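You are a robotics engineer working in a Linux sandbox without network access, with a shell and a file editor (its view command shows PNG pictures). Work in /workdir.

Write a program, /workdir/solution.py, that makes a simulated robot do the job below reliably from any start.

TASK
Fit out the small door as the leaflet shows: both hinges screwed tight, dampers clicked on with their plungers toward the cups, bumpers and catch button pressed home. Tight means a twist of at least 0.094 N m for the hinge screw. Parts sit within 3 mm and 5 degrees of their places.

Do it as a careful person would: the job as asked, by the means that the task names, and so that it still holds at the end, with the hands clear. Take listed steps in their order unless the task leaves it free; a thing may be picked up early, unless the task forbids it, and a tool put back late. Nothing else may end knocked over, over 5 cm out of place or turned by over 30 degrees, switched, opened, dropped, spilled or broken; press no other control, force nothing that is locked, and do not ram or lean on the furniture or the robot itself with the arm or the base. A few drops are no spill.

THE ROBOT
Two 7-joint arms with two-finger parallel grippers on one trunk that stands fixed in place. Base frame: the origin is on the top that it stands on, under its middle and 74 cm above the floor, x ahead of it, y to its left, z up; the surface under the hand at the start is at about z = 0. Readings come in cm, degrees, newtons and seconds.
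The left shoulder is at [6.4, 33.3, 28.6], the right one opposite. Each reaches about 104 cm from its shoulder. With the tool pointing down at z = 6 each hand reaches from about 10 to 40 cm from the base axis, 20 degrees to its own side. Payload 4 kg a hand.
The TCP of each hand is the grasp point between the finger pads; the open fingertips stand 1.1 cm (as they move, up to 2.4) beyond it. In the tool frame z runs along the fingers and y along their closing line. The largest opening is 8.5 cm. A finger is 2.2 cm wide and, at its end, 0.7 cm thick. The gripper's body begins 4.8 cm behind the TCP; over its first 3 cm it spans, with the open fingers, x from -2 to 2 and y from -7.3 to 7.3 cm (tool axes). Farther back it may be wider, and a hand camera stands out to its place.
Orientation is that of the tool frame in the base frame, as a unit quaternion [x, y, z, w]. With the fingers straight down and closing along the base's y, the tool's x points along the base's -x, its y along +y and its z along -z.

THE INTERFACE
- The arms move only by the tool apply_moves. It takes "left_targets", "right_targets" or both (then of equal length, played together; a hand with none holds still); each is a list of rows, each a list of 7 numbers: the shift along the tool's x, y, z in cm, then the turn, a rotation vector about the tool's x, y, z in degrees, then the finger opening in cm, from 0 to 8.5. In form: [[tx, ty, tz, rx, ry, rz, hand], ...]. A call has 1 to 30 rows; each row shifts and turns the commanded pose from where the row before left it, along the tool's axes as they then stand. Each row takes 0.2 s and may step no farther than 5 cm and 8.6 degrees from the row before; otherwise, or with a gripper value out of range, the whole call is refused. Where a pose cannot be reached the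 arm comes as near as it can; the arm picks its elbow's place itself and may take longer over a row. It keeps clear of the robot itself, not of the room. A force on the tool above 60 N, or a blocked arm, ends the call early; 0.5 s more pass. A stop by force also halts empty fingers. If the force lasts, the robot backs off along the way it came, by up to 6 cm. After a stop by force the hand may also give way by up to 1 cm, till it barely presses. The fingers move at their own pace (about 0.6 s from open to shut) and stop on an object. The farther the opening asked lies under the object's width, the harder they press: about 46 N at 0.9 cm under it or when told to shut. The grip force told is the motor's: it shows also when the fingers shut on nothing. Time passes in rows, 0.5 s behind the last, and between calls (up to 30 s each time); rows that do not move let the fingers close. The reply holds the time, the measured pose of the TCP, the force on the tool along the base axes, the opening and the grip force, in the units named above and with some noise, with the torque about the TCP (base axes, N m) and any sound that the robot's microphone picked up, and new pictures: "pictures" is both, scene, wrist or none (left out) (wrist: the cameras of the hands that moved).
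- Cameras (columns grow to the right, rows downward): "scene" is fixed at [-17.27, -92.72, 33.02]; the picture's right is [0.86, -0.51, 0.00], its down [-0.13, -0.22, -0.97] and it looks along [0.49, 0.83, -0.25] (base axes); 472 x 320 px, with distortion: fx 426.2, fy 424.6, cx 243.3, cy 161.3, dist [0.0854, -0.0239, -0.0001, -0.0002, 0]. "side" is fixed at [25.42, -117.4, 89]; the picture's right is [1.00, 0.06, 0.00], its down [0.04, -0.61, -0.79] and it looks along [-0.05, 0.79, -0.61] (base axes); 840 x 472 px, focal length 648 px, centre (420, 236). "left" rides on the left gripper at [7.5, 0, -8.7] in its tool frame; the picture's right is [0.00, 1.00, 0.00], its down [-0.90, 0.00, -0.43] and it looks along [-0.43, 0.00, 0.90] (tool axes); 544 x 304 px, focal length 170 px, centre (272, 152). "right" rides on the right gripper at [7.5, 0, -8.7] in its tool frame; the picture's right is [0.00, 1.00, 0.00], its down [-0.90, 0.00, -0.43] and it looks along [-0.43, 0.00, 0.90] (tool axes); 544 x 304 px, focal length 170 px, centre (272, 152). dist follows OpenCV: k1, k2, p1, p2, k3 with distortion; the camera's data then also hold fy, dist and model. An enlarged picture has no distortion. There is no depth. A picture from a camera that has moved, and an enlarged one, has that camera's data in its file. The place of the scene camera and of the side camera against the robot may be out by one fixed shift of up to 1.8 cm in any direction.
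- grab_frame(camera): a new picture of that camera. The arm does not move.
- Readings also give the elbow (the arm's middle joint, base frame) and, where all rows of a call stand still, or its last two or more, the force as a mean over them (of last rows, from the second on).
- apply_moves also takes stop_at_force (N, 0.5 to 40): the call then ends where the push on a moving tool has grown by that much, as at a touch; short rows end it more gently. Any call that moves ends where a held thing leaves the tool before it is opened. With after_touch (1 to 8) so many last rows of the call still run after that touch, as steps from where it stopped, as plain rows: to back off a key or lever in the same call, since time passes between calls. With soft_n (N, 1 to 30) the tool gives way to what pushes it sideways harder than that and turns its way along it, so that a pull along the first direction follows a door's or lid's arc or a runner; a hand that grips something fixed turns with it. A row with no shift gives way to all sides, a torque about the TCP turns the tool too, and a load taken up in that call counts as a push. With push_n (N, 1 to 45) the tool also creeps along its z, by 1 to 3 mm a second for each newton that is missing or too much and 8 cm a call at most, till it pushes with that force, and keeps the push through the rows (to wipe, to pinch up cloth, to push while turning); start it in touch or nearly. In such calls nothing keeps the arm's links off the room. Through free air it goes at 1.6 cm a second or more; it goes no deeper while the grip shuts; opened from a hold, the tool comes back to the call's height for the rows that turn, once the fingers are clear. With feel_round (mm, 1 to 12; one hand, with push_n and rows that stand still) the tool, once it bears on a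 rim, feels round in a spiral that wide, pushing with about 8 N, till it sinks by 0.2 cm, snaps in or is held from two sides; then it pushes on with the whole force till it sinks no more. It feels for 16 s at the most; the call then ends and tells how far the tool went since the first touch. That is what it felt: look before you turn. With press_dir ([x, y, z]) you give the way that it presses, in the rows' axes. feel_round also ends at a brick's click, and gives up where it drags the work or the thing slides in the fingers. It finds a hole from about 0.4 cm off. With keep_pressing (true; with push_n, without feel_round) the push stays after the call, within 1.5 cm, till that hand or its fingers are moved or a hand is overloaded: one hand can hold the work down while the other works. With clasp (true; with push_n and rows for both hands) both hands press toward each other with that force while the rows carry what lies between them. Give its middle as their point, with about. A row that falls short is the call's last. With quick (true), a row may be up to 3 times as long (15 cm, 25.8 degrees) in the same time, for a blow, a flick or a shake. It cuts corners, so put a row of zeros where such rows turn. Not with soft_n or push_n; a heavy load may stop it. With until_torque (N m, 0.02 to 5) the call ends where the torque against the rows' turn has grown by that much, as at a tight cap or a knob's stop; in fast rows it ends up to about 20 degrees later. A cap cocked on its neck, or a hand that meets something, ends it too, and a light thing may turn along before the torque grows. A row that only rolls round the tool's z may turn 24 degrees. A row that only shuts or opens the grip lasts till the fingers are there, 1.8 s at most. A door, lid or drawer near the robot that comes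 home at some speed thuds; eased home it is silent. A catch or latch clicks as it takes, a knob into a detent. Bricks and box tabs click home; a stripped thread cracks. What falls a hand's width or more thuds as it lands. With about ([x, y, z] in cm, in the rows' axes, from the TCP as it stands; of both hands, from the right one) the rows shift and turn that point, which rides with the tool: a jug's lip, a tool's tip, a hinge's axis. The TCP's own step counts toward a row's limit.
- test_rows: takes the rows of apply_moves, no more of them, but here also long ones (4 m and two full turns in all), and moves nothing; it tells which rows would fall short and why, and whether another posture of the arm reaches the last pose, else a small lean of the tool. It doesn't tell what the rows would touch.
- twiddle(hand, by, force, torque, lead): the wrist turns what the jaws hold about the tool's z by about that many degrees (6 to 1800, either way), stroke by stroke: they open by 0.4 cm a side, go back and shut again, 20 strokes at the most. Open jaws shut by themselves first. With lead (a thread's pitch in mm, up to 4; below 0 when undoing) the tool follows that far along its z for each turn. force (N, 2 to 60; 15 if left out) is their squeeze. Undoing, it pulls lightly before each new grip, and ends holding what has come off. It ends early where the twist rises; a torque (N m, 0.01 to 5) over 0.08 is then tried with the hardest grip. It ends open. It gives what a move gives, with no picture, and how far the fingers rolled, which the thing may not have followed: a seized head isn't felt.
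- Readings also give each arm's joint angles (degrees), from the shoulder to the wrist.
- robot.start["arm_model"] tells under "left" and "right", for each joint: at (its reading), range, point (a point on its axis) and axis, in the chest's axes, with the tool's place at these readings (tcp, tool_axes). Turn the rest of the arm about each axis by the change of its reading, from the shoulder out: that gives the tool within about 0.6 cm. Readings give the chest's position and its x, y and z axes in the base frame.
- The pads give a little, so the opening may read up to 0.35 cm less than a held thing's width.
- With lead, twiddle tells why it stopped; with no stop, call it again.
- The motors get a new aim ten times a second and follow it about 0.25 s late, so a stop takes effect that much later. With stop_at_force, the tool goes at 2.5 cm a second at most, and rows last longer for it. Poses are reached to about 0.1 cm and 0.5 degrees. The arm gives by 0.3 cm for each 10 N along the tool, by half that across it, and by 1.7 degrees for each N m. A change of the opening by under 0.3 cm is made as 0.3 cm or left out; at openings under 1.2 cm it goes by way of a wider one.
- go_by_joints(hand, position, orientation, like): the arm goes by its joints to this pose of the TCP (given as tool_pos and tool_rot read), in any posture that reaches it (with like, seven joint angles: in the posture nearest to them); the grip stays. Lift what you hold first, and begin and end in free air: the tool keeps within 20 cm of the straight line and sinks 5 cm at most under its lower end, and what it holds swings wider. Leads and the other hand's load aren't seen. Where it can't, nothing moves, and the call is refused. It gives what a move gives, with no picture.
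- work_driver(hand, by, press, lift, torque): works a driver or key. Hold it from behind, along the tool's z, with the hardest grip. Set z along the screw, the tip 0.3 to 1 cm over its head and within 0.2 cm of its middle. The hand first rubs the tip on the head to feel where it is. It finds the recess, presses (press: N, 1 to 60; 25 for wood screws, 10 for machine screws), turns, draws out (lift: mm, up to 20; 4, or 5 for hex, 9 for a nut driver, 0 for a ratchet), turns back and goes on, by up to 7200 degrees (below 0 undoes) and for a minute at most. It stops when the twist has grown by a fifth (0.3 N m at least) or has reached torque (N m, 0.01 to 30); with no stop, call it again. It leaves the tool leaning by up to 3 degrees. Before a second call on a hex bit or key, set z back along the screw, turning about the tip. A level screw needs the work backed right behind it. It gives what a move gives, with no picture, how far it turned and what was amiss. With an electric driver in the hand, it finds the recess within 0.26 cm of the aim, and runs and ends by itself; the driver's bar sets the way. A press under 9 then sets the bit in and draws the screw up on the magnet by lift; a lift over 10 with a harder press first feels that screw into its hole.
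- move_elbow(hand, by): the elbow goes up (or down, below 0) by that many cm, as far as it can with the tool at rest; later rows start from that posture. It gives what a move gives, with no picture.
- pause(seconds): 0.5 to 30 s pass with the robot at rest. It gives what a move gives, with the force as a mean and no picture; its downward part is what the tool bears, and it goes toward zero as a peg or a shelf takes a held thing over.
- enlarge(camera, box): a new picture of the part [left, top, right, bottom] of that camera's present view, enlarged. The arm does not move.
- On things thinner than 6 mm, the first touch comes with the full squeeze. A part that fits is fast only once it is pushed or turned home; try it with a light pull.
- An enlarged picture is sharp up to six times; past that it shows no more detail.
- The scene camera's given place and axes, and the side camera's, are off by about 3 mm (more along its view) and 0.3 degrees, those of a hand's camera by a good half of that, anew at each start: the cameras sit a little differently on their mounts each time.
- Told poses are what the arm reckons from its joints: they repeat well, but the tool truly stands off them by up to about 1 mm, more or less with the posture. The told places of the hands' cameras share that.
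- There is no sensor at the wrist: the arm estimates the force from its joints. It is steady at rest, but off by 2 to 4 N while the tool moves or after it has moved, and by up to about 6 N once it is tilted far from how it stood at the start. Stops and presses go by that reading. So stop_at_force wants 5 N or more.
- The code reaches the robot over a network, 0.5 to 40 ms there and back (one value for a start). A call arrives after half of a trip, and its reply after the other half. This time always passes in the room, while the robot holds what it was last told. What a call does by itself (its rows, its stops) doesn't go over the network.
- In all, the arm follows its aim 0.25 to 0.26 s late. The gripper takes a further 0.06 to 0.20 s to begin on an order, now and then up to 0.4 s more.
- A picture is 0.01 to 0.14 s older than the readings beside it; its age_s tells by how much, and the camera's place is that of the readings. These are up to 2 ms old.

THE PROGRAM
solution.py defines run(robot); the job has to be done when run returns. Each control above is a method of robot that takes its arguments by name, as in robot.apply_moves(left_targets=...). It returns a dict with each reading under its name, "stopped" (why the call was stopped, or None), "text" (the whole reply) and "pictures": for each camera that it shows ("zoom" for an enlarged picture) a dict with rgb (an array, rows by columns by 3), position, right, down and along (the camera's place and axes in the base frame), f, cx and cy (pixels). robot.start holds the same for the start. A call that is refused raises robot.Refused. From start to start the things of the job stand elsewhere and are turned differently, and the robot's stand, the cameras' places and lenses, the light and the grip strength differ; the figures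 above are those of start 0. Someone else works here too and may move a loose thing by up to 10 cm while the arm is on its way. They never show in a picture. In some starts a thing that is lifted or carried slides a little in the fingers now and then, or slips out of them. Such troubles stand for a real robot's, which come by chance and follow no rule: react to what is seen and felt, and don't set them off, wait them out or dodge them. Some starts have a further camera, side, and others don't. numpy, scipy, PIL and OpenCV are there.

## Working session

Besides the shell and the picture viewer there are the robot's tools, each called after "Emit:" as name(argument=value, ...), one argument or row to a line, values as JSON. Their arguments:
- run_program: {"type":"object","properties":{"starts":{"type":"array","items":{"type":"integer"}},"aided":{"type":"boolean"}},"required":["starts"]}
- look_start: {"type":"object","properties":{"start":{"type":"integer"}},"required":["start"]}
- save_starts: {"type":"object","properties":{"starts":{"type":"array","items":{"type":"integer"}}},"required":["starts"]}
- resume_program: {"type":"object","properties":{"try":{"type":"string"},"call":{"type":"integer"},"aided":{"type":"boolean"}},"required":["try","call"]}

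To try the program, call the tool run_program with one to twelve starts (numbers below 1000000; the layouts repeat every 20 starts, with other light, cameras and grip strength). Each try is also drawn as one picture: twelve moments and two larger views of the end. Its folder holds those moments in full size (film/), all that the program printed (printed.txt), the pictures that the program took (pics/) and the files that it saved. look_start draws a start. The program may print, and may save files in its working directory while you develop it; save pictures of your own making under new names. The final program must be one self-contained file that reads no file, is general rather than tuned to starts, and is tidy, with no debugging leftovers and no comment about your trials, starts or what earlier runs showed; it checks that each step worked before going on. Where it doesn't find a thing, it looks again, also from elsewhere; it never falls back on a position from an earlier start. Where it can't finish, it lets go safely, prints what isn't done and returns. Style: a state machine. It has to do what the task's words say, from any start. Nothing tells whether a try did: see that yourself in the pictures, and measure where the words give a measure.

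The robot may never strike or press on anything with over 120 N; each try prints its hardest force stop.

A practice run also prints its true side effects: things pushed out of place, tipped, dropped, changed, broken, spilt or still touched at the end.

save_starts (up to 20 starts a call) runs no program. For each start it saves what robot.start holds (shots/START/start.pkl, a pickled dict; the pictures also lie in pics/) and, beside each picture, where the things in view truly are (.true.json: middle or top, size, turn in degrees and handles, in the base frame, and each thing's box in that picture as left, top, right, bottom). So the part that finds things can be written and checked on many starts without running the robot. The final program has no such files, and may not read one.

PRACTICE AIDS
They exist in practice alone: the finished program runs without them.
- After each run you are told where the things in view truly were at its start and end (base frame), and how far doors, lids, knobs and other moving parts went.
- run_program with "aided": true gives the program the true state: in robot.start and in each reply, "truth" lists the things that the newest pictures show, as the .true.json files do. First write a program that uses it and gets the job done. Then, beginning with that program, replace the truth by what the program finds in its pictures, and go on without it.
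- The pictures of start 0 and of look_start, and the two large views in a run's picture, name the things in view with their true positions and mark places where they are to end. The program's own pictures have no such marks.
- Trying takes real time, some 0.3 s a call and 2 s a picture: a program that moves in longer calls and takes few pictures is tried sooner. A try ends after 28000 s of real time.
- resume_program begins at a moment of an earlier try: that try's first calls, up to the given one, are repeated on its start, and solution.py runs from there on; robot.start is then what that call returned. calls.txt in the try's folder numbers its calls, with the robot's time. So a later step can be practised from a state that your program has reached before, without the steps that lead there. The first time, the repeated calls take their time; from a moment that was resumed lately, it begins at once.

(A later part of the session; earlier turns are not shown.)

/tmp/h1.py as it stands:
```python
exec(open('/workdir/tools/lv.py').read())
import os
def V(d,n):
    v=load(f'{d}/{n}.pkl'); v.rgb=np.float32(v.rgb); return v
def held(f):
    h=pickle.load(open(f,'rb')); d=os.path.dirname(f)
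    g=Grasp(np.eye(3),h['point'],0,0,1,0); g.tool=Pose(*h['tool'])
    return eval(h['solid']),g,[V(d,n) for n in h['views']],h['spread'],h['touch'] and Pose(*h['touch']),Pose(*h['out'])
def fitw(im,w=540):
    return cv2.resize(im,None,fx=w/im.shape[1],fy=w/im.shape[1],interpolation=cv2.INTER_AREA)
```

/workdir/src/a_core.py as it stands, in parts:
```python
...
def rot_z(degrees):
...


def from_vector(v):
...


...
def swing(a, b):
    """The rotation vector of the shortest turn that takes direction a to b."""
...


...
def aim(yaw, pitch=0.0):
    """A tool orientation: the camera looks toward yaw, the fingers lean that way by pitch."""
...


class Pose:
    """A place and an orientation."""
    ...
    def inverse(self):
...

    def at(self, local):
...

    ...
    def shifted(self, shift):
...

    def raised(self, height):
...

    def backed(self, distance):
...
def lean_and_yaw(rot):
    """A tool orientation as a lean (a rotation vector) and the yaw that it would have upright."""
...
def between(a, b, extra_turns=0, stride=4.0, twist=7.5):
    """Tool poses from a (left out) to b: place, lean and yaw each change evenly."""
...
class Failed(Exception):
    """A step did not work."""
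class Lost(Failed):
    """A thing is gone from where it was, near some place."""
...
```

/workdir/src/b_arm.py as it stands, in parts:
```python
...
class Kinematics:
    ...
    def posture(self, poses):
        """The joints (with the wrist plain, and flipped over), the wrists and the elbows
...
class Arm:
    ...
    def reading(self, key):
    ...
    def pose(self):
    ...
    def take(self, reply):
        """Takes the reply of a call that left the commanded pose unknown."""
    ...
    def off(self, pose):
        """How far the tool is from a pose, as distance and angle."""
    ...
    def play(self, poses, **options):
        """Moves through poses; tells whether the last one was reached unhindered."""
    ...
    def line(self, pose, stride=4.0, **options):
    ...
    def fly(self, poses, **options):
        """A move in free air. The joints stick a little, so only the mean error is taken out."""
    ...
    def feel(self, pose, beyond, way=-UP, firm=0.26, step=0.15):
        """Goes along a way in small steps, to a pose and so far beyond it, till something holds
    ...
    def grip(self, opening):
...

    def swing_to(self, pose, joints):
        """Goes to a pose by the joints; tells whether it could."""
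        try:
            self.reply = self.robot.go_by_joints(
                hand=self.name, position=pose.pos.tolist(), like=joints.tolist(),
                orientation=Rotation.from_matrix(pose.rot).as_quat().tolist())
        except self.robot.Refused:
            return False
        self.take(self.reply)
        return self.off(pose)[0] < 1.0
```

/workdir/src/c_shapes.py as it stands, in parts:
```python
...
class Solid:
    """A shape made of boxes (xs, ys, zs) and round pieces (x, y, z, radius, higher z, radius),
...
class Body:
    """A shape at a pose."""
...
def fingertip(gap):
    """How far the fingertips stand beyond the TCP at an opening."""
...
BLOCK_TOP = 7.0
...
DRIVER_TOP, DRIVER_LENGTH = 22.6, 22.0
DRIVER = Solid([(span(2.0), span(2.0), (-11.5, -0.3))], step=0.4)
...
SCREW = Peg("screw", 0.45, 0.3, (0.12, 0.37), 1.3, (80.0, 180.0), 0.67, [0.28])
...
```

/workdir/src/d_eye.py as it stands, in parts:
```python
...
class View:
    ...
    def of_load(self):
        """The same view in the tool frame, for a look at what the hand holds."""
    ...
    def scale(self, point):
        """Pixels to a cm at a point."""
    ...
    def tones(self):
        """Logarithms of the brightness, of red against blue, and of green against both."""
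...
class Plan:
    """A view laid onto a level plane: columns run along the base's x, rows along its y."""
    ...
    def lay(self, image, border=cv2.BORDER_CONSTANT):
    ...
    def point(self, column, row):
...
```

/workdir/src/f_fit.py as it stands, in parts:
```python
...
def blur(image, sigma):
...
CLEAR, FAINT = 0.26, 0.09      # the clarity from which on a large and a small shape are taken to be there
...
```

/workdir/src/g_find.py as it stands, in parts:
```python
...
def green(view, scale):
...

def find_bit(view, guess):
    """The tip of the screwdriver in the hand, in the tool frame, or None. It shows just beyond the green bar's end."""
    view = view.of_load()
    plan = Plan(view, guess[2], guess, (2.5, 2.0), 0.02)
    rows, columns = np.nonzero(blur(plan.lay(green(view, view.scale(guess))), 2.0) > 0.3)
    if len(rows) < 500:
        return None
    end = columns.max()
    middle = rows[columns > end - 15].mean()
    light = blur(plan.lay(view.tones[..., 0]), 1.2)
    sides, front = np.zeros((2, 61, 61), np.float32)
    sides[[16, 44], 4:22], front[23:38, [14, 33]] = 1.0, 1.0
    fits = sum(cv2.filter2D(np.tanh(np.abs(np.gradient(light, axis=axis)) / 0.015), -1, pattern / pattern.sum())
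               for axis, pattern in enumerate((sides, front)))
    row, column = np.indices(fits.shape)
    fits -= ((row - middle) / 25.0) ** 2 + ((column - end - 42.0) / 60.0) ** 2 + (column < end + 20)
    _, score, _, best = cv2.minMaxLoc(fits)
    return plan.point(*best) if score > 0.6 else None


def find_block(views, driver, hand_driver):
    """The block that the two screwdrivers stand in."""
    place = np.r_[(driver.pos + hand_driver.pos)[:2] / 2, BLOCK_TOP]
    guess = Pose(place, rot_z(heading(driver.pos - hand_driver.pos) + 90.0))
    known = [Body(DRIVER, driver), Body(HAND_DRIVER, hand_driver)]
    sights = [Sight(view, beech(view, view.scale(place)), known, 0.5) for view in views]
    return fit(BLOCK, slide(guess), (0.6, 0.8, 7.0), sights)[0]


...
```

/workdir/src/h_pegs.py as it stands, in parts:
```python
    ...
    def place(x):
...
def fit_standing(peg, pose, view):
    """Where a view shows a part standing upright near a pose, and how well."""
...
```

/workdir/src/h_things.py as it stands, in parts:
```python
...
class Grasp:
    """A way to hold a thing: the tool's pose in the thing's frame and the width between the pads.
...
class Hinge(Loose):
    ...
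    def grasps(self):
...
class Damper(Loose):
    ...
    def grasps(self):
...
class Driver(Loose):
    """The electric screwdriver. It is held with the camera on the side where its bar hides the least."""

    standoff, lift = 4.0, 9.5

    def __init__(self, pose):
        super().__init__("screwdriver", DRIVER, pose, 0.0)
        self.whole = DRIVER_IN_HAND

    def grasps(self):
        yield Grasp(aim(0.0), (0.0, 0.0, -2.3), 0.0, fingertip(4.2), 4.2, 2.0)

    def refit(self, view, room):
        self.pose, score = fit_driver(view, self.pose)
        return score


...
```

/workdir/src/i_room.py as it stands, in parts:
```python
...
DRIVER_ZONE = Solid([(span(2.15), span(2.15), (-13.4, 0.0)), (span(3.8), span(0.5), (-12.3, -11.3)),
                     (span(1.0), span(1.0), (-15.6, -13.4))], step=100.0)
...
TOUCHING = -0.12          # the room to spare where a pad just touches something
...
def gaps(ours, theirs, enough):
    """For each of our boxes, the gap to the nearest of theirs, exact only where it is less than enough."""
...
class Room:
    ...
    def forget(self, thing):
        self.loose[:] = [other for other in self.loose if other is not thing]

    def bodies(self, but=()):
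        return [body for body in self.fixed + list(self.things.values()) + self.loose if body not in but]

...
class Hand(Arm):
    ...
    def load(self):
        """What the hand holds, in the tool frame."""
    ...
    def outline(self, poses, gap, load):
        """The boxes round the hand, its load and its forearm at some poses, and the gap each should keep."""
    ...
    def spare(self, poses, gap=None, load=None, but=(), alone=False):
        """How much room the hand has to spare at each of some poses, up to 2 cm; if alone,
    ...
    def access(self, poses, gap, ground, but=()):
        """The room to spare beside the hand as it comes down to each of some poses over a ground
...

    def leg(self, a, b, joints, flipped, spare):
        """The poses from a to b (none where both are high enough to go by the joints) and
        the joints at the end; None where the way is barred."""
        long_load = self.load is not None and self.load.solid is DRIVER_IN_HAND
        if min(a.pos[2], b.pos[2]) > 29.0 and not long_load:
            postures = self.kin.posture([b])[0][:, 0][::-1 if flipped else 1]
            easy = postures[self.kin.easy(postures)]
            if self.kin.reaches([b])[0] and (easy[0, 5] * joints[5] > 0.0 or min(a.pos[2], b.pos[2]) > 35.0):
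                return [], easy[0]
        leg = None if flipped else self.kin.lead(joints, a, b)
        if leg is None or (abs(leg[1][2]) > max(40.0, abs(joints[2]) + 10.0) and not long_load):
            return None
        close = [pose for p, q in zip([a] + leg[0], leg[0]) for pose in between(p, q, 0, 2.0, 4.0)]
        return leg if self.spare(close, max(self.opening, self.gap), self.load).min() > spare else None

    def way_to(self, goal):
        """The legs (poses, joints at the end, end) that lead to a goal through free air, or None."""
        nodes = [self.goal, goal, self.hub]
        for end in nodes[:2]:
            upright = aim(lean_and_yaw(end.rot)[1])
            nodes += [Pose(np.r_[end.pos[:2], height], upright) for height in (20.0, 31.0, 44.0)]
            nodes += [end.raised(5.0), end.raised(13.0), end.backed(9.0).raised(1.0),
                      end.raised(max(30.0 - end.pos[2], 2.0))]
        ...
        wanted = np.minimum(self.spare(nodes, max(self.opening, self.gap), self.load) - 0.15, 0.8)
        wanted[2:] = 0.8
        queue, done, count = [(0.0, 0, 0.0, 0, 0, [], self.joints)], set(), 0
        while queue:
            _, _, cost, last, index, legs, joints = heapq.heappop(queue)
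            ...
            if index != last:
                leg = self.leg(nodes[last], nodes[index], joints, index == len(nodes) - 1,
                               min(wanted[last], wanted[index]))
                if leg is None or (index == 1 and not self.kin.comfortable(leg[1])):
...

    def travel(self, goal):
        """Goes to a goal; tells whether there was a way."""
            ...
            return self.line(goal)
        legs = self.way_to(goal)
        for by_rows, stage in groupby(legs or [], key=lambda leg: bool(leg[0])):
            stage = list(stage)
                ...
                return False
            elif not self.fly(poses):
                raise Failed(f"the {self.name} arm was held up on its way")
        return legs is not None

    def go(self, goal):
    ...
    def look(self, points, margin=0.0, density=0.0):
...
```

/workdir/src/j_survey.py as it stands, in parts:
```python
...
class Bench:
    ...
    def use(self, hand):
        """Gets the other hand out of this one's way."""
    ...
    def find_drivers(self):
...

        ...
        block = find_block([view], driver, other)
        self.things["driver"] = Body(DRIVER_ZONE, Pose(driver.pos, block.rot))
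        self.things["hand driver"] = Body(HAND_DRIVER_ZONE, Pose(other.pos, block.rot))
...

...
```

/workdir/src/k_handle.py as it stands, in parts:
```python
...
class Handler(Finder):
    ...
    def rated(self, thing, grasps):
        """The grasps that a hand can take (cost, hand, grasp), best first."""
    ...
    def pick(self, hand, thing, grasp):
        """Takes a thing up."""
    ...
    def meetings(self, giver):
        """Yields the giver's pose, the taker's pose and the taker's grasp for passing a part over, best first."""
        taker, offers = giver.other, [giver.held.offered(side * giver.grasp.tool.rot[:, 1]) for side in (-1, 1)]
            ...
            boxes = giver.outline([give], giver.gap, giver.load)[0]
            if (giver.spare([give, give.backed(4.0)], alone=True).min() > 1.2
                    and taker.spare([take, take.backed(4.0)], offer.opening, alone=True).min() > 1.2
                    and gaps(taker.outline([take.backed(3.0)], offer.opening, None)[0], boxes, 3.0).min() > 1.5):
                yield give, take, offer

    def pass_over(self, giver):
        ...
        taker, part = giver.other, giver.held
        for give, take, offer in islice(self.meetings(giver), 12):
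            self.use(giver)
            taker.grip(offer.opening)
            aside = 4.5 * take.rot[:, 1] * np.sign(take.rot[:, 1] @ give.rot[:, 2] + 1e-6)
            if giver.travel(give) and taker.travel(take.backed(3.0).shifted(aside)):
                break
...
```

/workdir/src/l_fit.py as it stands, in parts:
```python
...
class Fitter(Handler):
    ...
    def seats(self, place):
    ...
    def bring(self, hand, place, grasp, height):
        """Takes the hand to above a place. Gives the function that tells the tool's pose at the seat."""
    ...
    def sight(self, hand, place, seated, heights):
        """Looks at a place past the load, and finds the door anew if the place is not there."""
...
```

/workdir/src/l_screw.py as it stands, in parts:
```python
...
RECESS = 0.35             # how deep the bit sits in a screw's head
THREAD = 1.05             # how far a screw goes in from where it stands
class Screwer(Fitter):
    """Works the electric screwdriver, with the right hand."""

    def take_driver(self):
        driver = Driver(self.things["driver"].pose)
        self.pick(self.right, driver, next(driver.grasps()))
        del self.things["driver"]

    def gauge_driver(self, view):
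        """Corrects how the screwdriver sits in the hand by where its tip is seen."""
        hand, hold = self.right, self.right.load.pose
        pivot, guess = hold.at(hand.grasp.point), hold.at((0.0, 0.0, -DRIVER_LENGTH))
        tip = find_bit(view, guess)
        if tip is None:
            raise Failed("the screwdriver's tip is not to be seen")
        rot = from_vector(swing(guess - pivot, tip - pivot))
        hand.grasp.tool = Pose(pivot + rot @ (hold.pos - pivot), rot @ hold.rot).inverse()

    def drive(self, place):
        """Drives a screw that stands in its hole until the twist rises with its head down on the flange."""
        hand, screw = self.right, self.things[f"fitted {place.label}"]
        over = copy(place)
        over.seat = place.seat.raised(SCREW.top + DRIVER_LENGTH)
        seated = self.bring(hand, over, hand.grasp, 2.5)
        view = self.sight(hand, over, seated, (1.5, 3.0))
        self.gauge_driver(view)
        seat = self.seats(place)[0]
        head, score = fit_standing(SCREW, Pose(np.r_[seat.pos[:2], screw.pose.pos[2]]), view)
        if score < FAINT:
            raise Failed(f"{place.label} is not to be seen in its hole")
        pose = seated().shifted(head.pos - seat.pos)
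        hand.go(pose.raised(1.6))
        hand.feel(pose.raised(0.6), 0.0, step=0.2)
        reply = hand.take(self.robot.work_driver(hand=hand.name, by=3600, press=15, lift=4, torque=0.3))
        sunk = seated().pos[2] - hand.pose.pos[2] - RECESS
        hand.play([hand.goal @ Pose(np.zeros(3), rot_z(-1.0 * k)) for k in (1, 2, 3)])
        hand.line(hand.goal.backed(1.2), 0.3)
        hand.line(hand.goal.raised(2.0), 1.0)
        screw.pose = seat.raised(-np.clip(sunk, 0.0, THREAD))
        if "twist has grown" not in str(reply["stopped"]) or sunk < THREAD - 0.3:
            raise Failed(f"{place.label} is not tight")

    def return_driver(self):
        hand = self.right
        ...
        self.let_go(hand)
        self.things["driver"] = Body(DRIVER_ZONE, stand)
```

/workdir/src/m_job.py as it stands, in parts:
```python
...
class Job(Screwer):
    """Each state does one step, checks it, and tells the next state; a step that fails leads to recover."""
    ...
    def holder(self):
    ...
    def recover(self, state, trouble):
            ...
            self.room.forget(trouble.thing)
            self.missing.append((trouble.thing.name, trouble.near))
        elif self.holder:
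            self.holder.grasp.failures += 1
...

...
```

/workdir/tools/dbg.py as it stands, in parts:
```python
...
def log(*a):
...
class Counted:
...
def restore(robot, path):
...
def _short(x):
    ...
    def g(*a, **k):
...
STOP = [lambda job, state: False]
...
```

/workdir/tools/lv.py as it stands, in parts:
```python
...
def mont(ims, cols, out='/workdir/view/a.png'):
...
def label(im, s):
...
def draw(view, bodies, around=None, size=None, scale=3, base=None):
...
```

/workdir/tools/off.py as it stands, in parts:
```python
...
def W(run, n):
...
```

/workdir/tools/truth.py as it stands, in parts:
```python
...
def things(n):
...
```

View /workdir/view/a.png

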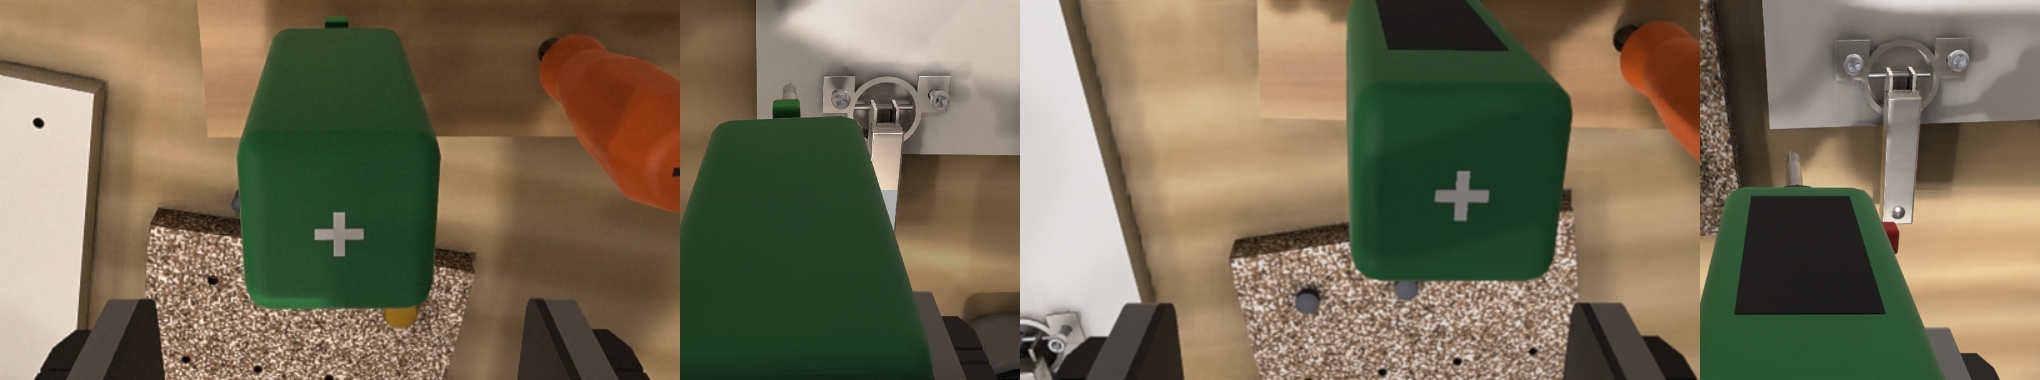

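```bash
cd /workdir && W=190 tools/lg 030_start17 225 418 | grep -v "heard\|identify\|grip\|lifted" | cut -c1-190 | sed 's/ | (.*//' | head -60
```

```text
[289 402s] STATE PICK screw 1
[289 402s] > pick (right screw0@[ 23.24 -41.39 2.87]y0.0t0.0 Fw0.9c0.3) lean [ 3. 9. -0.] yaw 160 spare [1.08]
[294 411s] = refit (screw0@[ 23.24 -41.39 2.87]y0.0t0.0 v0294 .) -> 0.93
[300 417s] feel right [ 24.06 -41.62 4.91] -> None
[303 420s] STATE FIT screw 1
[309 425s] = fit_seated_hinge (v0309 [23.5 -0.4 2.15]y176.5t0.0) -> ([23.58 -0.49 2.15]y176.6t0.0 0.34)
[319 432s] feel right [26.3 2.3 5.32] -> 0.05
[322 434s] = held (v0309 v0321) shift [-0.09 -0.03 0.06] turn [-1.8 -0.1 -0.04] score 0.18
[330 440s] feel right [24.54 2.38 5.36] -> None
[332 442s] view v0332 [24.52 2.4 5.28]
[336 445s] = fit_standing (. [23.72 1.91 3.35]y176.6t0.0 v0336) -> ([23.77 1.89 3.35]y176.5t0.0 0.34)
[336 445s] STATE PICK screw 2
[336 445s] > pick (right screw0@[ 23.26 -37.41 2.87]y0.0t0.0 Fw0.9c0.1) lean [-13. 15. 0.] yaw -140 spare [2.]
[341 452s] = refit (screw0@[ 23.26 -37.41 2.87]y0.0t0.0 v0341 .) -> 0.88
[350 460s] feel right [ 23.91 -36.86 4.89] -> -0.06
[353 463s] STATE FIT screw 2
[358 469s] = fit_seated_hinge (v0358 [23.58 -0.49 2.15]y176.6t0.0) -> ([23.7 -0.61 2.15]y175.6t0.0 0.44)
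[368 476s] feel right [25.96 -3.64 5.34] -> 0.03
[371 478s] = held (v0358 v0370) shift [-0.02 -0.03 0.03] turn [ 2.5 0.87 -0. ] score 0.25
[379 484s] feel right [24.15 -3.53 5.35] -> 0.21
[381 485s] view v0381 [24.18 -3.52 5.58]
[390 492s] feel right [24.27 -3.49 5.35] -> 0.20
[392 493s] view v0392 [24.22 -3.49 5.57]
[401 499s] feel right [24.18 -3.41 5.35] -> 0.20
[403 500s] view v0403 [24.2 -3.4 5.57]
[412 507s] feel right [24.06 -3.45 5.35] -> None
[414 508s] view v0414 [24.04 -3.47 5.28]
[418 511s] = fit_standing (. [23.52 -3.01 3.35]y175.6t0.0 v0418) -> ([23.54 -3.06 3.35]y175.6t0.0 0.32)
[418 511s] STATE PICK screw 3
[418 511s] > pick (right screw80@[ 23.71 -50.96 0.5 ]y-94.8t80.0 Pw0.5c-0.1) lean [-0. 0. 0.] yaw -95 spare [2.]
```

```bash
cd /workdir && cat tools/lv.py | head -60; cat /tmp/hv.py; W=190 tools/lg 030_start13 200 807 | grep "held\|view\|seated_hinge\|fit_standing\|STATE FIT\|> pick" | cut -c1-150
```

```text
import pickle, numpy as np, cv2, glob, sys
exec(''.join(open(f).read() for f in sorted(glob.glob('/workdir/src/[a-h]_*.py'))))
np.set_printoptions(precision=2, suppress=True, linewidth=160)
def load(f):
    d = pickle.load(open(f,'rb')); v = View.__new__(View); v.white=np.zeros(2,np.float32); v.load=None; v.__dict__.update(d)
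    if isinstance(v.load,tuple): v.load=Body(eval(v.load[0]),Pose(*v.load[1:]))
    for k in ('told','camera','tool'): setattr(v,k,Pose(*d[k]))
    if not hasattr(v,'rgb'): v.rgb = cv2.imread(f[:-4]+'.png')[...,::-1].copy()
    return v
def tri(*obs):
    A=np.zeros((3,3)); b=np.zeros(3)
    for v,p in obs:
        r=unit(v.rays(np.array(p,float))); M=np.eye(3)-np.outer(r,r); A+=M; b+=M@v.camera.pos
    return np.linalg.solve(A,b)
def data(n):
    d = glob.glob(f'/workdir/runs/01[5-7]_start{n+20}')[0]; o = pickle.load(open(d+'/out.pkl','rb'))
    T = o['truth']
    sys.path.insert(0,'/workdir/tools'); import os; os.chdir('/workdir'); from truth import things
    for t in things(n):
        if not any(x['name']==t['name'] and np.linalg.norm(np.array(x['centre'])-t['centre'])<0.5 for x in T): T.append(t)
    whites={}
    def white(arm):
        if arm not in whites:
            v=load(f'{d}/c{arm[0].upper()}0.pkl'); v.rgb=v.rgb.astype(np.float32); dd=Pose(o[arm][2],rot_z(o[arm][3]))
            whites[arm]=np.median(v.tones[v.cover([dd.at(corners((-13,13),(-5,8),(0,)))])&v.unhidden],0)[1:]
        return whites[arm]
    def view(name):
        v = load(f'{d}/{name}.pkl'); arm = 'right' if name[0]=='R' or name[:2]=='cR' else 'left'
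        if arm in o: v.camera = v.told @ Pose(*o[arm][:2])
        v.rgb = v.rgb.astype(np.float32); v.white=white(arm)
        return v
    return o, (lambda name: [t for t in T if t['name'].startswith(name) and 'size' in t]), view
def mont(ims, cols, out='/workdir/view/a.png'):
    ims=[np.clip(i if i.ndim==3 else np.dstack([i]*3),0,255).astype(np.uint8) for i in ims]
    h=max(i.shape[0] for i in ims); w=max(i.shape[1] for i in ims)
    ims=[np.pad(i,((0,h-i.shape[0]+2),(0,w-i.shape[1]+2),(0,0))) for i in ims]
    while len(ims)%cols: ims.append(np.zeros_like(ims[0]))
    cv2.imwrite(out,np.vstack([np.hstack(ims[i:i+cols]) for i in range(0,len(ims),cols)])[...,::-1])
def label(im, s):
    im=np.ascontiguousarray(np.clip(im if im.ndim==3 else np.dstack([im]*3),0,255).astype(np.uint8)); cv2.putText(im,str(s),(2,12),0,0.42,(255,255,0),1,cv2.LINE_AA); return im
def draw(view, bodies, around=None, size=None, scale=3, base=None):
    im = np.clip(view.rgb if base is None else np.dstack([base*100+128]*3),0,255)
    if around is None: lo=np.zeros(2,int); hi=np.array(im.shape[1::-1])
    else:
        c=view.pixels(np.array(around,float)); r=size*view.scale(np.array(around,float)); lo=np.round(c-r).astype(int); hi=np.round(c+r).astype(int)
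        scale = scale/(hi[0]-lo[0]) if scale>20 else scale
    M=np.array([[scale,0,-lo[0]*scale],[0,scale,-lo[1]*scale]],float)
    out=cv2.warpAffine(im,M,tuple(np.round((hi-lo)*scale).astype(int)),flags=cv2.INTER_CUBIC).clip(0,255).astype(np.uint8)
    for b,col in zip(bodies,[(0,255,0),(255,0,0),(0,200,255),(255,0,255)]*9):
        p=b.solid.edges(b.pose.local(view.camera.pos))[0]
        for q in (view.pixels(b.pose.at(p))-lo)*scale: cv2.circle(out,tuple(np.round(np.clip(q,-9999,9999)*8).astype(int)),5,col,-1,cv2.LINE_AA,3)
    return out
def hinge_truth(t):
    rot = rot_z(t['yaw']-90) @ rot_y(t['tilt'])
    return Pose(np.array(t['centre']) - rot @ [3.45,0,0.12], rot)
def P(t,z,dy=0): return Pose([*t['centre'][:2],z],rot_z(t['yaw']+dy))
def scene(n):
    o,T,view=data(n); door=Body(DOOR,P(T('small door')[0],1.9))
    v=view('R4'); e=find_driver(v,DRIVER,DRIVER_TOP,green,(38,-30),25); h=find_driver(v,HAND_DRIVER,HAND_DRIVER_TOP,orange,(38,-30),25)
    if h is None: h=Pose(np.r_[T('cross')[0]['centre'][:2],19.6])
exec(open('/workdir/tools/off.py').read())
ims=[]
for a in sys.argv[1:]:
    run,n=a.split(':'); solid,g,vs,spread,touch,out=held(f'{R(run)}/held{int(n):04d}.pkl')
    tool,score=fit_held(solid,g,vs,spread,touch); print(a,score,tool.inverse().pos-g.tool.inverse().pos,to_vector(tool.rot.T@g.tool.rot))
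    for v in vs:
        v=v.of_load(); c=tool.inverse().at(solid.corners.mean(0)); r=np.ptp(solid.corners,axis=0).max()*0.8
        ims+=[draw(v,[],c,r,260),draw(v,[Body(solid,tool.inverse())],c,r,260)]
mont(ims,4 if len(ims)<12 else 6)
[206 237s] = fit_seated_hinge (v0206 [24.09 -2.51 2.15]y176.9t0.0 ()) -> ([24.16 -2.5 2.15]y176.7t0.0 0.28)
[279 346s] > pick (left screw0@[ 18.56 -16.38 2.87]y0.0t0.0 Fw0.9c0.0) lean [ 0. -0. 0.] yaw 60 spare [1.61]
[296 373s] STATE FIT screw 1
[303 378s] = fit_seated_hinge (v0303 [25. 14.42 2.15]y176.5t0.0) -> ([25.02 14.39 2.15]y177.6t0.0 0.41)
[316 387s] = held (v0303 v0315) shift [-0.03 0. -0.01] turn [ 1.2 -0.84 0.01] score 0.25
[326 394s] view v0326 [25.13 16.84 5.42]
[336 402s] view v0336 [25.26 16.77 5.54]
[348 410s] view v0348 [25.13 16.83 5.28]
[352 414s] = fit_standing (. [25.12 16.79 3.35]y177.6t0.0 v0352) -> ([25.1 16.8 3.35]y177.5t0.0 0.36)
[352 414s] > pick (left screw0@[ 18.51 -20.46 2.87]y-0.0t0.0 Fw0.9c0.0) lean [ 0. -0. 0.] yaw 0 spare [1.79]
[369 437s] STATE FIT screw 2
[377 449s] = fit_seated_hinge (v0377 [25.02 14.39 2.15]y177.6t0.0) -> ([24.96 14.44 2.15]y174.9t0.0 0.41)
[390 458s] = held (v0377 v0389) shift [-0.03 0.01 0.03] turn [-0.77 0.35 -0.01] score 0.24
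[401 466s] view v0401 [24.84 12.06 5.45]
[405 470s] = fit_standing (. [24.74 12.05 3.35]y174.9t0.0 v0405) -> ([24.86 12.07 3.35]y174.9t0.0 0.23)
[405 470s] > pick (left screw80@[ 12.6 -27.98 0.5 ]y9.3t80.0 Mw0.9c0.3) lean [-3. 20. 0.] yaw -171 spare [0.78]
[443 503s] > pick (left screw80@[31.22 -1.49 2.4 ]y39.9t80.0 Pw0.5c-0.1) lean [-0. -0. 0.] yaw 40 spare [2.]
[468 538s] TROUBLE the right arm was held up on its way
[470 541s] TROUBLE the right arm was held up on its way
[490 561s] > pick (left screw80@[31.29 -1.36 2.4 ]y38.1t80.0 Pw0.5c-0.1) lean [-0. -0. 0.] yaw 38 spare [2.]
[512 587s] TROUBLE the right arm was held up on its way
[536 621s] STATE FIT screw 3
[541 626s] = fit_seated_hinge (v0541 [24.12 -2.48 2.15]y176.7t0.0) -> ([24.18 -2.25 2.15]y175.3t0.0 0.23)
[544 628s] = fit_seated_hinge (v0544 [24.12 -2.48 2.15]y176.7t0.0) -> ([23.97 -2.21 2.15]y175.1t0.0 0.36)
[557 638s] = held (v0544 v0556) shift [-0.07 0.03 0.07] turn [ 0.33 -0.49 0. ] score 0.29
[567 645s] view v0567 [24.17 0.21 5.87]
[578 653s] view v0578 [24.22 0.27 5.8 ]
[589 661s] view v0589 [24.2 0.34 5.79]
[600 669s] view v0600 [24.06 0.29 5.8 ]
[611 676s] view v0611 [23.98 0.19 5.79]
[622 684s] view v0622 [24.14 0.13 5.54]
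[626 688s] = fit_standing (. [24.18 0.18 3.35]y175.1t0.0 v0626) -> ([24.17 0.16 3.35]y175.1t0.0 0.31)
[661 730s] > pick (left screw80@[ 19.15 -36.05 0.5 ]y-166.6t80.0 Mw0.9c0.0) lean [-2. 10. 0.] yaw -167 spare [1.18]
[701 775s] > pick (right screw80@[31.03 -1.22 2.4 ]y-168.2t80.0 Pw0.5c-0.1) lean [-0. 0. 0.] yaw -168 spare [1.86]
[746 835s] STATE FIT screw 4
[752 842s] = fit_seated_hinge (v0752 [23.97 -2.21 2.15]y175.1t0.0) -> ([24.06 -2.54 2.15]y179.1t0.0 0.23)
[756 844s] = fit_seated_hinge (v0756 [23.97 -2.21 2.15]y175.1t0.0) -> ([23.93 -2.55 2.15]y178.6t0.0 0.39)
[770 854s] = held (v0756 v0769) shift [-0.11 0.01 -0.04] turn [-0.52 -1.46 -0. ] score 0.27
[780 862s] view v0780 [23.9 -5.01 5.7 ]
[791 869s] view v0791 [24. -4.93 5.73]
[803 878s] view v0803 [23.89 -4.89 5.42]
[807 881s] = fit_standing (. [23.87 -4.95 3.35]y178.6t0.0 v0807) -> ([23.92 -4.93 3.35]y178.6t0.0 0.29)
[807 881s] > pick (right screwdriver@[ 36.8 -22.4 22.6]y171.1t0.0 Fw4.2c0.0) lean [ 0. -0. 0.] yaw 171 spare [0.75]
```

```bash
cd /workdir && cat > /tmp/b5.py <<'E'
exec(open('/workdir/tools/off.py').read())
ims=[]
for a in sys.argv[1:]:
    run,ns=a.split(':')
    for n in ns.split(','):
        v=W(run,int(n)); b=Body(v.load.solid,v.tool@v.load.pose); c=b.pose.at((0,0,-0.8))
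        ims+=[label(draw(v,[b],c,1.3,280),n)]
mont(ims,6)
E
python3 /tmp/b5.py 030_start17:370,381,392,403,414,332 030_start13:556,567,578,600,611,622
```

```text
(no output)
```

View /workdir/view/a.png

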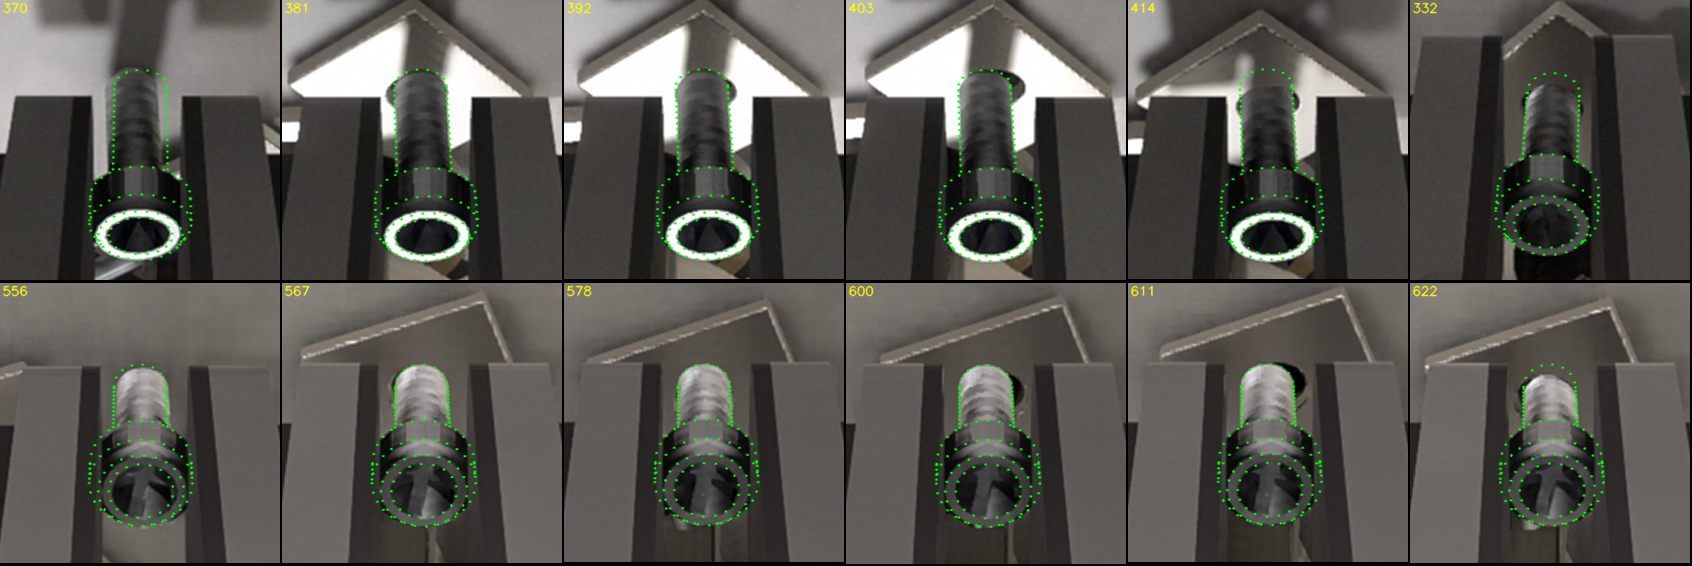

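```bash
cd /workdir && python3 - <<'E'
import re
def sub(f,a,b,n=1):
    s=open(f).read(); assert s.count(a)>=1,(f,a); open(f,'w').write(s.replace(a,b,n))
s=open('src/g_find.py').read()
a=s.index('def find_bit'); b=s.index('def find_block')
s=s[:a]+'''def find_bit(view, guess):
    """The tip of the screwdriver in the hand, in the tool frame, or None. The bit shows beyond the green handle's end."""
    view = view.of_load()
    plan = Plan(view, guess[2], guess - (1.0, 0.0, 0.0), (3.5, 4.5), 0.02)
    rows, columns = np.nonzero(blur(plan.lay(green(view, view.scale(guess))), 2.0) > 0.3)
    if len(rows) < 500:
        return None
    end = columns.max()
    middle = np.mean(np.percentile(rows[columns > end - 15], (1, 99)))
    light = blur(plan.lay(view.tones[..., 0]), 1.2)
    sides, front = np.zeros((2, 61, 121), np.float32)
    sides[[13, 47], 4:42], sides[[16, 44], 48:60], front[22:39, [44, 65]] = 1.0, 1.0, 1.0
    fits = sum(cv2.filter2D(np.tanh(np.abs(np.gradient(light, axis=axis)) / 0.015), -1, pattern / pattern.sum())
               for axis, pattern in enumerate((sides, front)))
    row, column = np.indices(fits.shape)
    fits -= ((row - middle) / 25.0) ** 2 + ((column - end - 78.0) / 40.0) ** 2
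    _, score, _, best = cv2.minMaxLoc(fits)
    return plan.point(*best) if score > 0.6 else None


'''+s[b:]
open('src/g_find.py','w').write(s)
E
cat > /tmp/a12.py <<'E'
exec(open('/workdir/tools/off.py').read())
ims=[]
_m=cv2.minMaxLoc
def mm(x):
    r=_m(x); print('   score %.2f'%r[1]); return r
cv2.minMaxLoc=mm
for a in sys.argv[1:]:
    run,ns=a.split(':')
    for n in ns.split(','):
        v=W(run,int(n)); tip=find_bit(v,np.array([0.0,0,19.75])); print(n,tip)
        if tip is None: tip=np.array([0.3,0,19.7])
        ims+=[draw(v.of_load(),[Body(Solid(rounds=[(0,0,-0.01,0.05,0,0.05)]),Pose(tip))],tip,1.2,200)]
mont(ims,8)
E
python3 /tmp/a12.py 030_start13:832,850,868,886,904
```

```text
   score 1.55
832 [-0.5  -0.46 19.75]
   score 1.74
850 [-0.46 -0.16 19.75]
   score 1.71
868 [-0.5  -0.12 19.75]
   score 1.76
886 [-0.5  -0.1  19.75]
   score 1.60
904 [-0.34 -0.04 19.75]
```

```bash
cd /workdir && cat > tools/ed.py <<'E'
def sub(f,a,b,n=1):
    f='/workdir/src/'+f; s=open(f).read(); assert s.count(a)>=1,(f,a); assert n!=1 or s.count(a)==1,('ambiguous',f,a); open(f,'w').write(s.replace(a,b))
def cut(f,a,b,new):
    f='/workdir/src/'+f; s=open(f).read(); i=s.index(a); j=s.index(b,i+1) if b else len(s); open(f,'w').write(s[:i]+new+s[j:])
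E
python3 - <<'E'
exec(open('/workdir/tools/ed.py').read())
sub('h_things.py','''It is held with the camera on the side where its bar hides the least."""''','''It is held so that its bar does not hide the bit from the camera."""''')
sub('h_things.py','''        yield Grasp(aim(0.0), (0.0, 0.0, -2.3), 0.0, fingertip(4.2), 4.2, 2.0)''','''        for yaw in (90.0, -90.0):
            yield Grasp(aim(yaw), (0.0, 0.0, -2.3), 0.0, fingertip(4.2), 4.2, 2.0)''')
sub('i_room.py','''    def leg(self, a, b, joints, flipped, spare):
        """The poses from a to b (none where both are high enough to go by the joints) and
        the joints at the end; None where the way is barred."""''','''    def leg(self, a, b, joints, flipped, spares):
        """The poses from a to b (none where both are high enough to go by the joints) and the joints
        at the end; None where the way is barred. It needs some room to spare at its ends, and more between."""''')
sub('i_room.py','''        return leg if self.spare(close, max(self.opening, self.gap), self.load).min() > spare else None''',
'''        away = np.linalg.norm([[pose.pos - end.pos for end in (a, b)] for pose in close], axis=2)
        wanted = np.minimum((spares + 0.05 * np.maximum(away - 4.0, 0.0)).min(1), 0.8)
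        return leg if np.all(self.spare(close, max(self.opening, self.gap), self.load) > wanted) else None''')
sub('i_room.py','''        wanted[2:] = 0.8
        queue, done, count = [(0.0, 0, 0.0, 0, 0, [], self.joints)], set(), 0
        while queue:''','''        wanted[2:] = 0.8
        queue, done, count = [(0.0, 0, 0.0, 0, 0, [], self.joints)], set(), 0
        while queue and wanted[1] > TOUCHING - 0.3:''')
sub('i_room.py','''                leg = self.leg(nodes[last], nodes[index], joints, index == len(nodes) - 1,
                               min(wanted[last], wanted[index]))''','''                leg = self.leg(nodes[last], nodes[index], joints, index == len(nodes) - 1, wanted[[last, index]])''')
sub('i_room.py','''        legs = self.way_to(goal)
        for by_rows''','''        self.raise_elbow()
        legs = self.way_to(goal)
        for by_rows''')
sub('i_room.py','''            elif not self.fly(poses):
''','''            elif not (self.fly(poses) or (self.off(poses[-1])[0] < 2.0 and self.line(poses[-1]))):
''')
sub('b_arm.py','''    def swing_to(''','''    def raise_elbow(self):
        """Takes the elbow up again where it has sunk to one side."""
        sunk = self.kin.posture([self.goal])[2][0, 2] - self.reading("elbow")[2]
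        if sunk > 1.5:
            self.take(self.robot.move_elbow(hand=self.name, by=float(sunk)))

    def swing_to(''')
sub('k_handle.py','''        """Yields the giver's pose, the taker's pose and the taker's grasp for passing a part over, best first."""''','''        """Yields the ways to pass a part over, best first: the giver's pose, the taker's
        pose for a first look and for taking it, and the taker's grasp."""''')
sub('k_handle.py','''            if (giver.spare([give, give.backed(4.0)], alone=True).min() > 1.2
                    and taker.spare([take, take.backed(4.0)], offer.opening, alone=True).min() > 1.2
                    and gaps(taker.outline([take.backed(3.0)], offer.opening, None)[0], boxes, 3.0).min() > 1.5):
                yield give, take, offer''','''            aside = take.backed(3.0).shifted(4.5 * take.rot[:, 1] * np.sign(take.rot[:, 1] @ give.rot[:, 2] + 1e-6))
            if (giver.spare([give, give.backed(4.0)], alone=True).min() > 1.5
                    and taker.spare([take, take.backed(4.0), aside], offer.opening, alone=True).min() > 1.5
                    and gaps(taker.outline([take.backed(3.0)], offer.opening, None)[0], boxes, 3.0).min() > 1.5):
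                yield give, aside, take, offer''')
sub('k_handle.py','''        for give, take, offer in islice(self.meetings(giver), 12):
            self.use(giver)
            taker.grip(offer.opening)
            aside = 4.5 * take.rot[:, 1] * np.sign(take.rot[:, 1] @ give.rot[:, 2] + 1e-6)
            if giver.travel(give) and taker.travel(take.backed(3.0).shifted(aside)):''','''        for give, aside, take, offer in islice(self.meetings(giver), 12):
            self.use(giver)
            taker.grip(offer.opening)
            if giver.travel(give) and taker.travel(aside):''')
cut('l_screw.py','    def take_driver','    def return_driver','''    def take_driver(self):
        stand = self.things.pop("driver")
        driver = Driver(stand.pose)
        try:
            ways = [way for way in self.rated(driver, driver.grasps()) if way[1] is self.right]
        finally:
            self.things["driver"] = stand
        if not ways:
            raise Failed("the screwdriver can't be grasped")
        self.pick(self.right, driver, ways[0][2])
        del self.things["driver"]

    def gauge_driver(self):
        """Corrects how the screwdriver sits in the hand by where its tip is seen."""
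        hand, hold = self.right, self.right.load.pose
        pivot, guess = hold.at(hand.grasp.point), hold.at((0.0, 0.0, -DRIVER_LENGTH))
        tip = find_bit(hand.look(hand.goal.at(guess - (0.8, 0.0, 0.0)), 2.6), guess)
        if tip is None:
            raise Failed("the screwdriver's tip is not to be seen")
        rot = from_vector(swing(guess - pivot, tip - pivot))
        hand.grasp.tool = Pose(pivot + rot @ (hold.pos - pivot), rot @ hold.rot).inverse()

    def drive(self, place):
        """Drives a screw that stands in its hole until the twist rises with its head down on the flange."""
        hand, screw = self.right, self.things[f"fitted {place.label}"]
        over = copy(place)
        over.seat = place.seat.raised(SCREW.top + DRIVER_LENGTH)
        seated = self.bring(hand, over, hand.grasp, 2.5)
        hand.go(seated().raised(1.0).shifted(5.5 * self.things["door"].pose.rot[:, 1]))
        self.gauge_driver()
        view = self.sight(hand, over, seated, (1.5, 3.0))
        seat = self.seats(place)[0]
        depths = (0.0, 0.35, 0.7, THREAD) if place in self.begun else (0.0,)
        heads = [fit_standing(SCREW, seat.raised(-depth), view) for depth in depths]
        head, score = max(heads, key=lambda head: head[1] - np.linalg.norm((head[0].pos - seat.pos)[:2]))
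        if score < FAINT:
            raise Failed(f"{place.label} is not to be seen in its hole")
        pose = seated().shifted(head.pos - seat.pos)
        hand.go(pose.raised(1.6))
        hand.feel(pose.raised(0.6), 0.0, step=0.2)
        self.begun.add(place)
        reply = hand.take(self.robot.work_driver(hand=hand.name, by=3600, press=15, lift=4, torque=0.3))
        sunk = seated().pos[2] - hand.pose.pos[2] - RECESS
        hand.play([hand.goal @ Pose(np.zeros(3), rot_z(-1.0 * k)) for k in (1, 2, 3)])
        hand.line(hand.goal.backed(1.2), 0.3)
        hand.line(hand.goal.raised(2.0), 1.0)
        if "twist has grown" not in str(reply["stopped"]) or sunk < THREAD - 0.3:
            raise Failed(f"{place.label} is not tight")
        screw.pose = seat.raised(-THREAD)

''')
sub('l_screw.py','''with the right hand."""
''','''with the right hand."""

    def __init__(self, robot):
        super().__init__(robot)
        self.begun = set()
''')
E
cat > /tmp/b6.py <<'E'
exec(open('/workdir/tools/off.py').read())
for run in sorted(glob.glob('/workdir/runs/02[2-8]_start*')):
    fs=sorted(glob.glob(run+'/ck_*.pkl'))
    if not fs: continue
    try: j=restore(None,fs[0])
    except Exception as e: print(run,e); continue
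    st=j.things.pop('driver'); d=Driver(st.pose)
    print(run[-12:],_short(st.pose),[(round(c,1),h.name,round(lean_and_yaw((d.pose@g.tool).rot)[1]), h.access([d.pose@g.tool],g.opening,0)[0].round(1)) for c,h,g in j.rated(d,d.grasps())])
E
python3 /tmp/b6.py 2>&1 | sed 's/np.float64//g' | cut -c1-200
```

```text
/workdir/runs/024_start40 too many values to unpack (expected 2)
/workdir/runs/024_start54 too many values to unpack (expected 2)
/workdir/runs/024_start55 too many values to unpack (expected 2)
s/025_start0 [ 41.8 -38.6  22.6]y166.3t0.0 [((0.7), 'right', -104, (2.0)), ((0.7), 'right', 76, (2.0))]
s/025_start1 [ 41.6 -32.2  22.6]y-161.5t0.0 [((0.7), 'right', -71, (2.0)), ((0.7), 'right', 109, (2.0))]
/025_start17 [ 41.8 -36.8  22.6]y-176.3t0.0 [((0.7), 'right', -86, (2.0)), ((0.7), 'right', 94, (2.0))]
/026_start13 [ 37.2 -22.4  22.6]y171.2t0.0 [((0.7), 'right', -99, (2.0)), ((0.7), 'right', 81, (2.0)), ((1.4), 'left', -99, (2.0)), ((1.4), 'left', 81, (2.0))]
/026_start17 [ 41.6 -36.8  22.6]y-176.4t0.0 [((0.7), 'right', -86, (2.0)), ((0.7), 'right', 94, (2.0))]
s/026_start3 [ 42.4 -26.8  22.6]y-170.2t0.0 [((0.8), 'right', -80, (2.0)), ((0.8), 'right', 100, (2.0))]
/027_start13 [ 37.2 -22.4  22.6]y171.1t0.0 [((0.7), 'right', -99, (2.0)), ((0.7), 'right', 81, (2.0)), ((1.4), 'left', -99, (2.0)), ((1.4), 'left', 81, (2.0))]
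/027_start17 [ 41.8 -36.8  22.6]y-176.3t0.0 [((0.7), 'right', -86, (2.0)), ((0.7), 'right', 94, (2.0))]
s/027_start3 [ 42.4 -26.8  22.6]y-170.2t0.0 [((0.8), 'right', -80, (2.0)), ((0.8), 'right', 100, (2.0))]
/028_start17 [ 41.8 -36.8  22.6]y-176.4t0.0 [((0.7), 'right', -86, (2.0)), ((0.7), 'right', 94, (2.0))]
s/028_start3 [ 42.4 -26.8  22.6]y-170.1t0.0 [((0.8), 'right', -80, (2.0)), ((0.8), 'right', 100, (2.0))]
```

```bash
cd /workdir && python3 - <<'E'
exec(open('/workdir/tools/ed.py').read())
sub('h_things.py','''        super().__init__("screwdriver", DRIVER, pose, 0.0)''','''        super().__init__("screwdriver", DRIVER_ZONE, pose, 0.0)''')
sub('j_survey.py','''Body(DRIVER_ZONE, Pose(driver.pos, block.rot))''','''Driver(Pose(driver.pos, block.rot))''')
sub('i_room.py','''        self.loose[:] = [other for other in self.loose if other is not thing]
''','''        self.loose[:] = [other for other in self.loose if other is not thing]
        for name in [name for name, other in self.things.items() if other is thing]:
            del self.things[name]
''')
cut('l_screw.py','    def take_driver','    def gauge_driver','''    def take_driver(self):
        if "driver" not in self.things:
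            self.find_drivers()
        driver = self.things["driver"]
        grasps = [grasp for _, hand, grasp in self.rated(driver, driver.grasps()) if hand is self.right]
        if not grasps:
            raise Lost(driver, driver.pose.pos, "can't be grasped where it seems to be")
        self.pick(self.right, driver, grasps[0])

''')
sub('l_screw.py','Body(DRIVER_ZONE, stand)','Driver(stand)')
sub('m_job.py','''            self.missing.append((trouble.thing.name, trouble.near))''','''            if not isinstance(trouble.thing, Driver):
                self.missing.append((trouble.thing.name, trouble.near))''')
sub('m_job.py','''        elif self.holder:''','''        elif self.holder and not isinstance(self.holder.held, Driver):''')
E
cat > tools/e16.py <<'E'
_rd = Screwer.return_driver
def _rd2(self):
    hand = self.right; pose = hand.held.pose @ hand.grasp.tool
    hole = np.r_[hand.held.pose.pos[:2], BLOCK_TOP]
    self.use(hand).go(pose.raised(9.0).shifted(-2.5 * pose.rot[:, 0]))
    v = hand.look(hole, 3.5); log('  hole view', v.name, hole)
    _rd(self)
Screwer.return_driver = _rd2
def run(robot):
    STOP[0] = lambda job, state: sum(job.failures.values()) >= 6
    Job(Counted(robot)).run()
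E
tools/mk tools/e16.py
```

```text
(no output)
```

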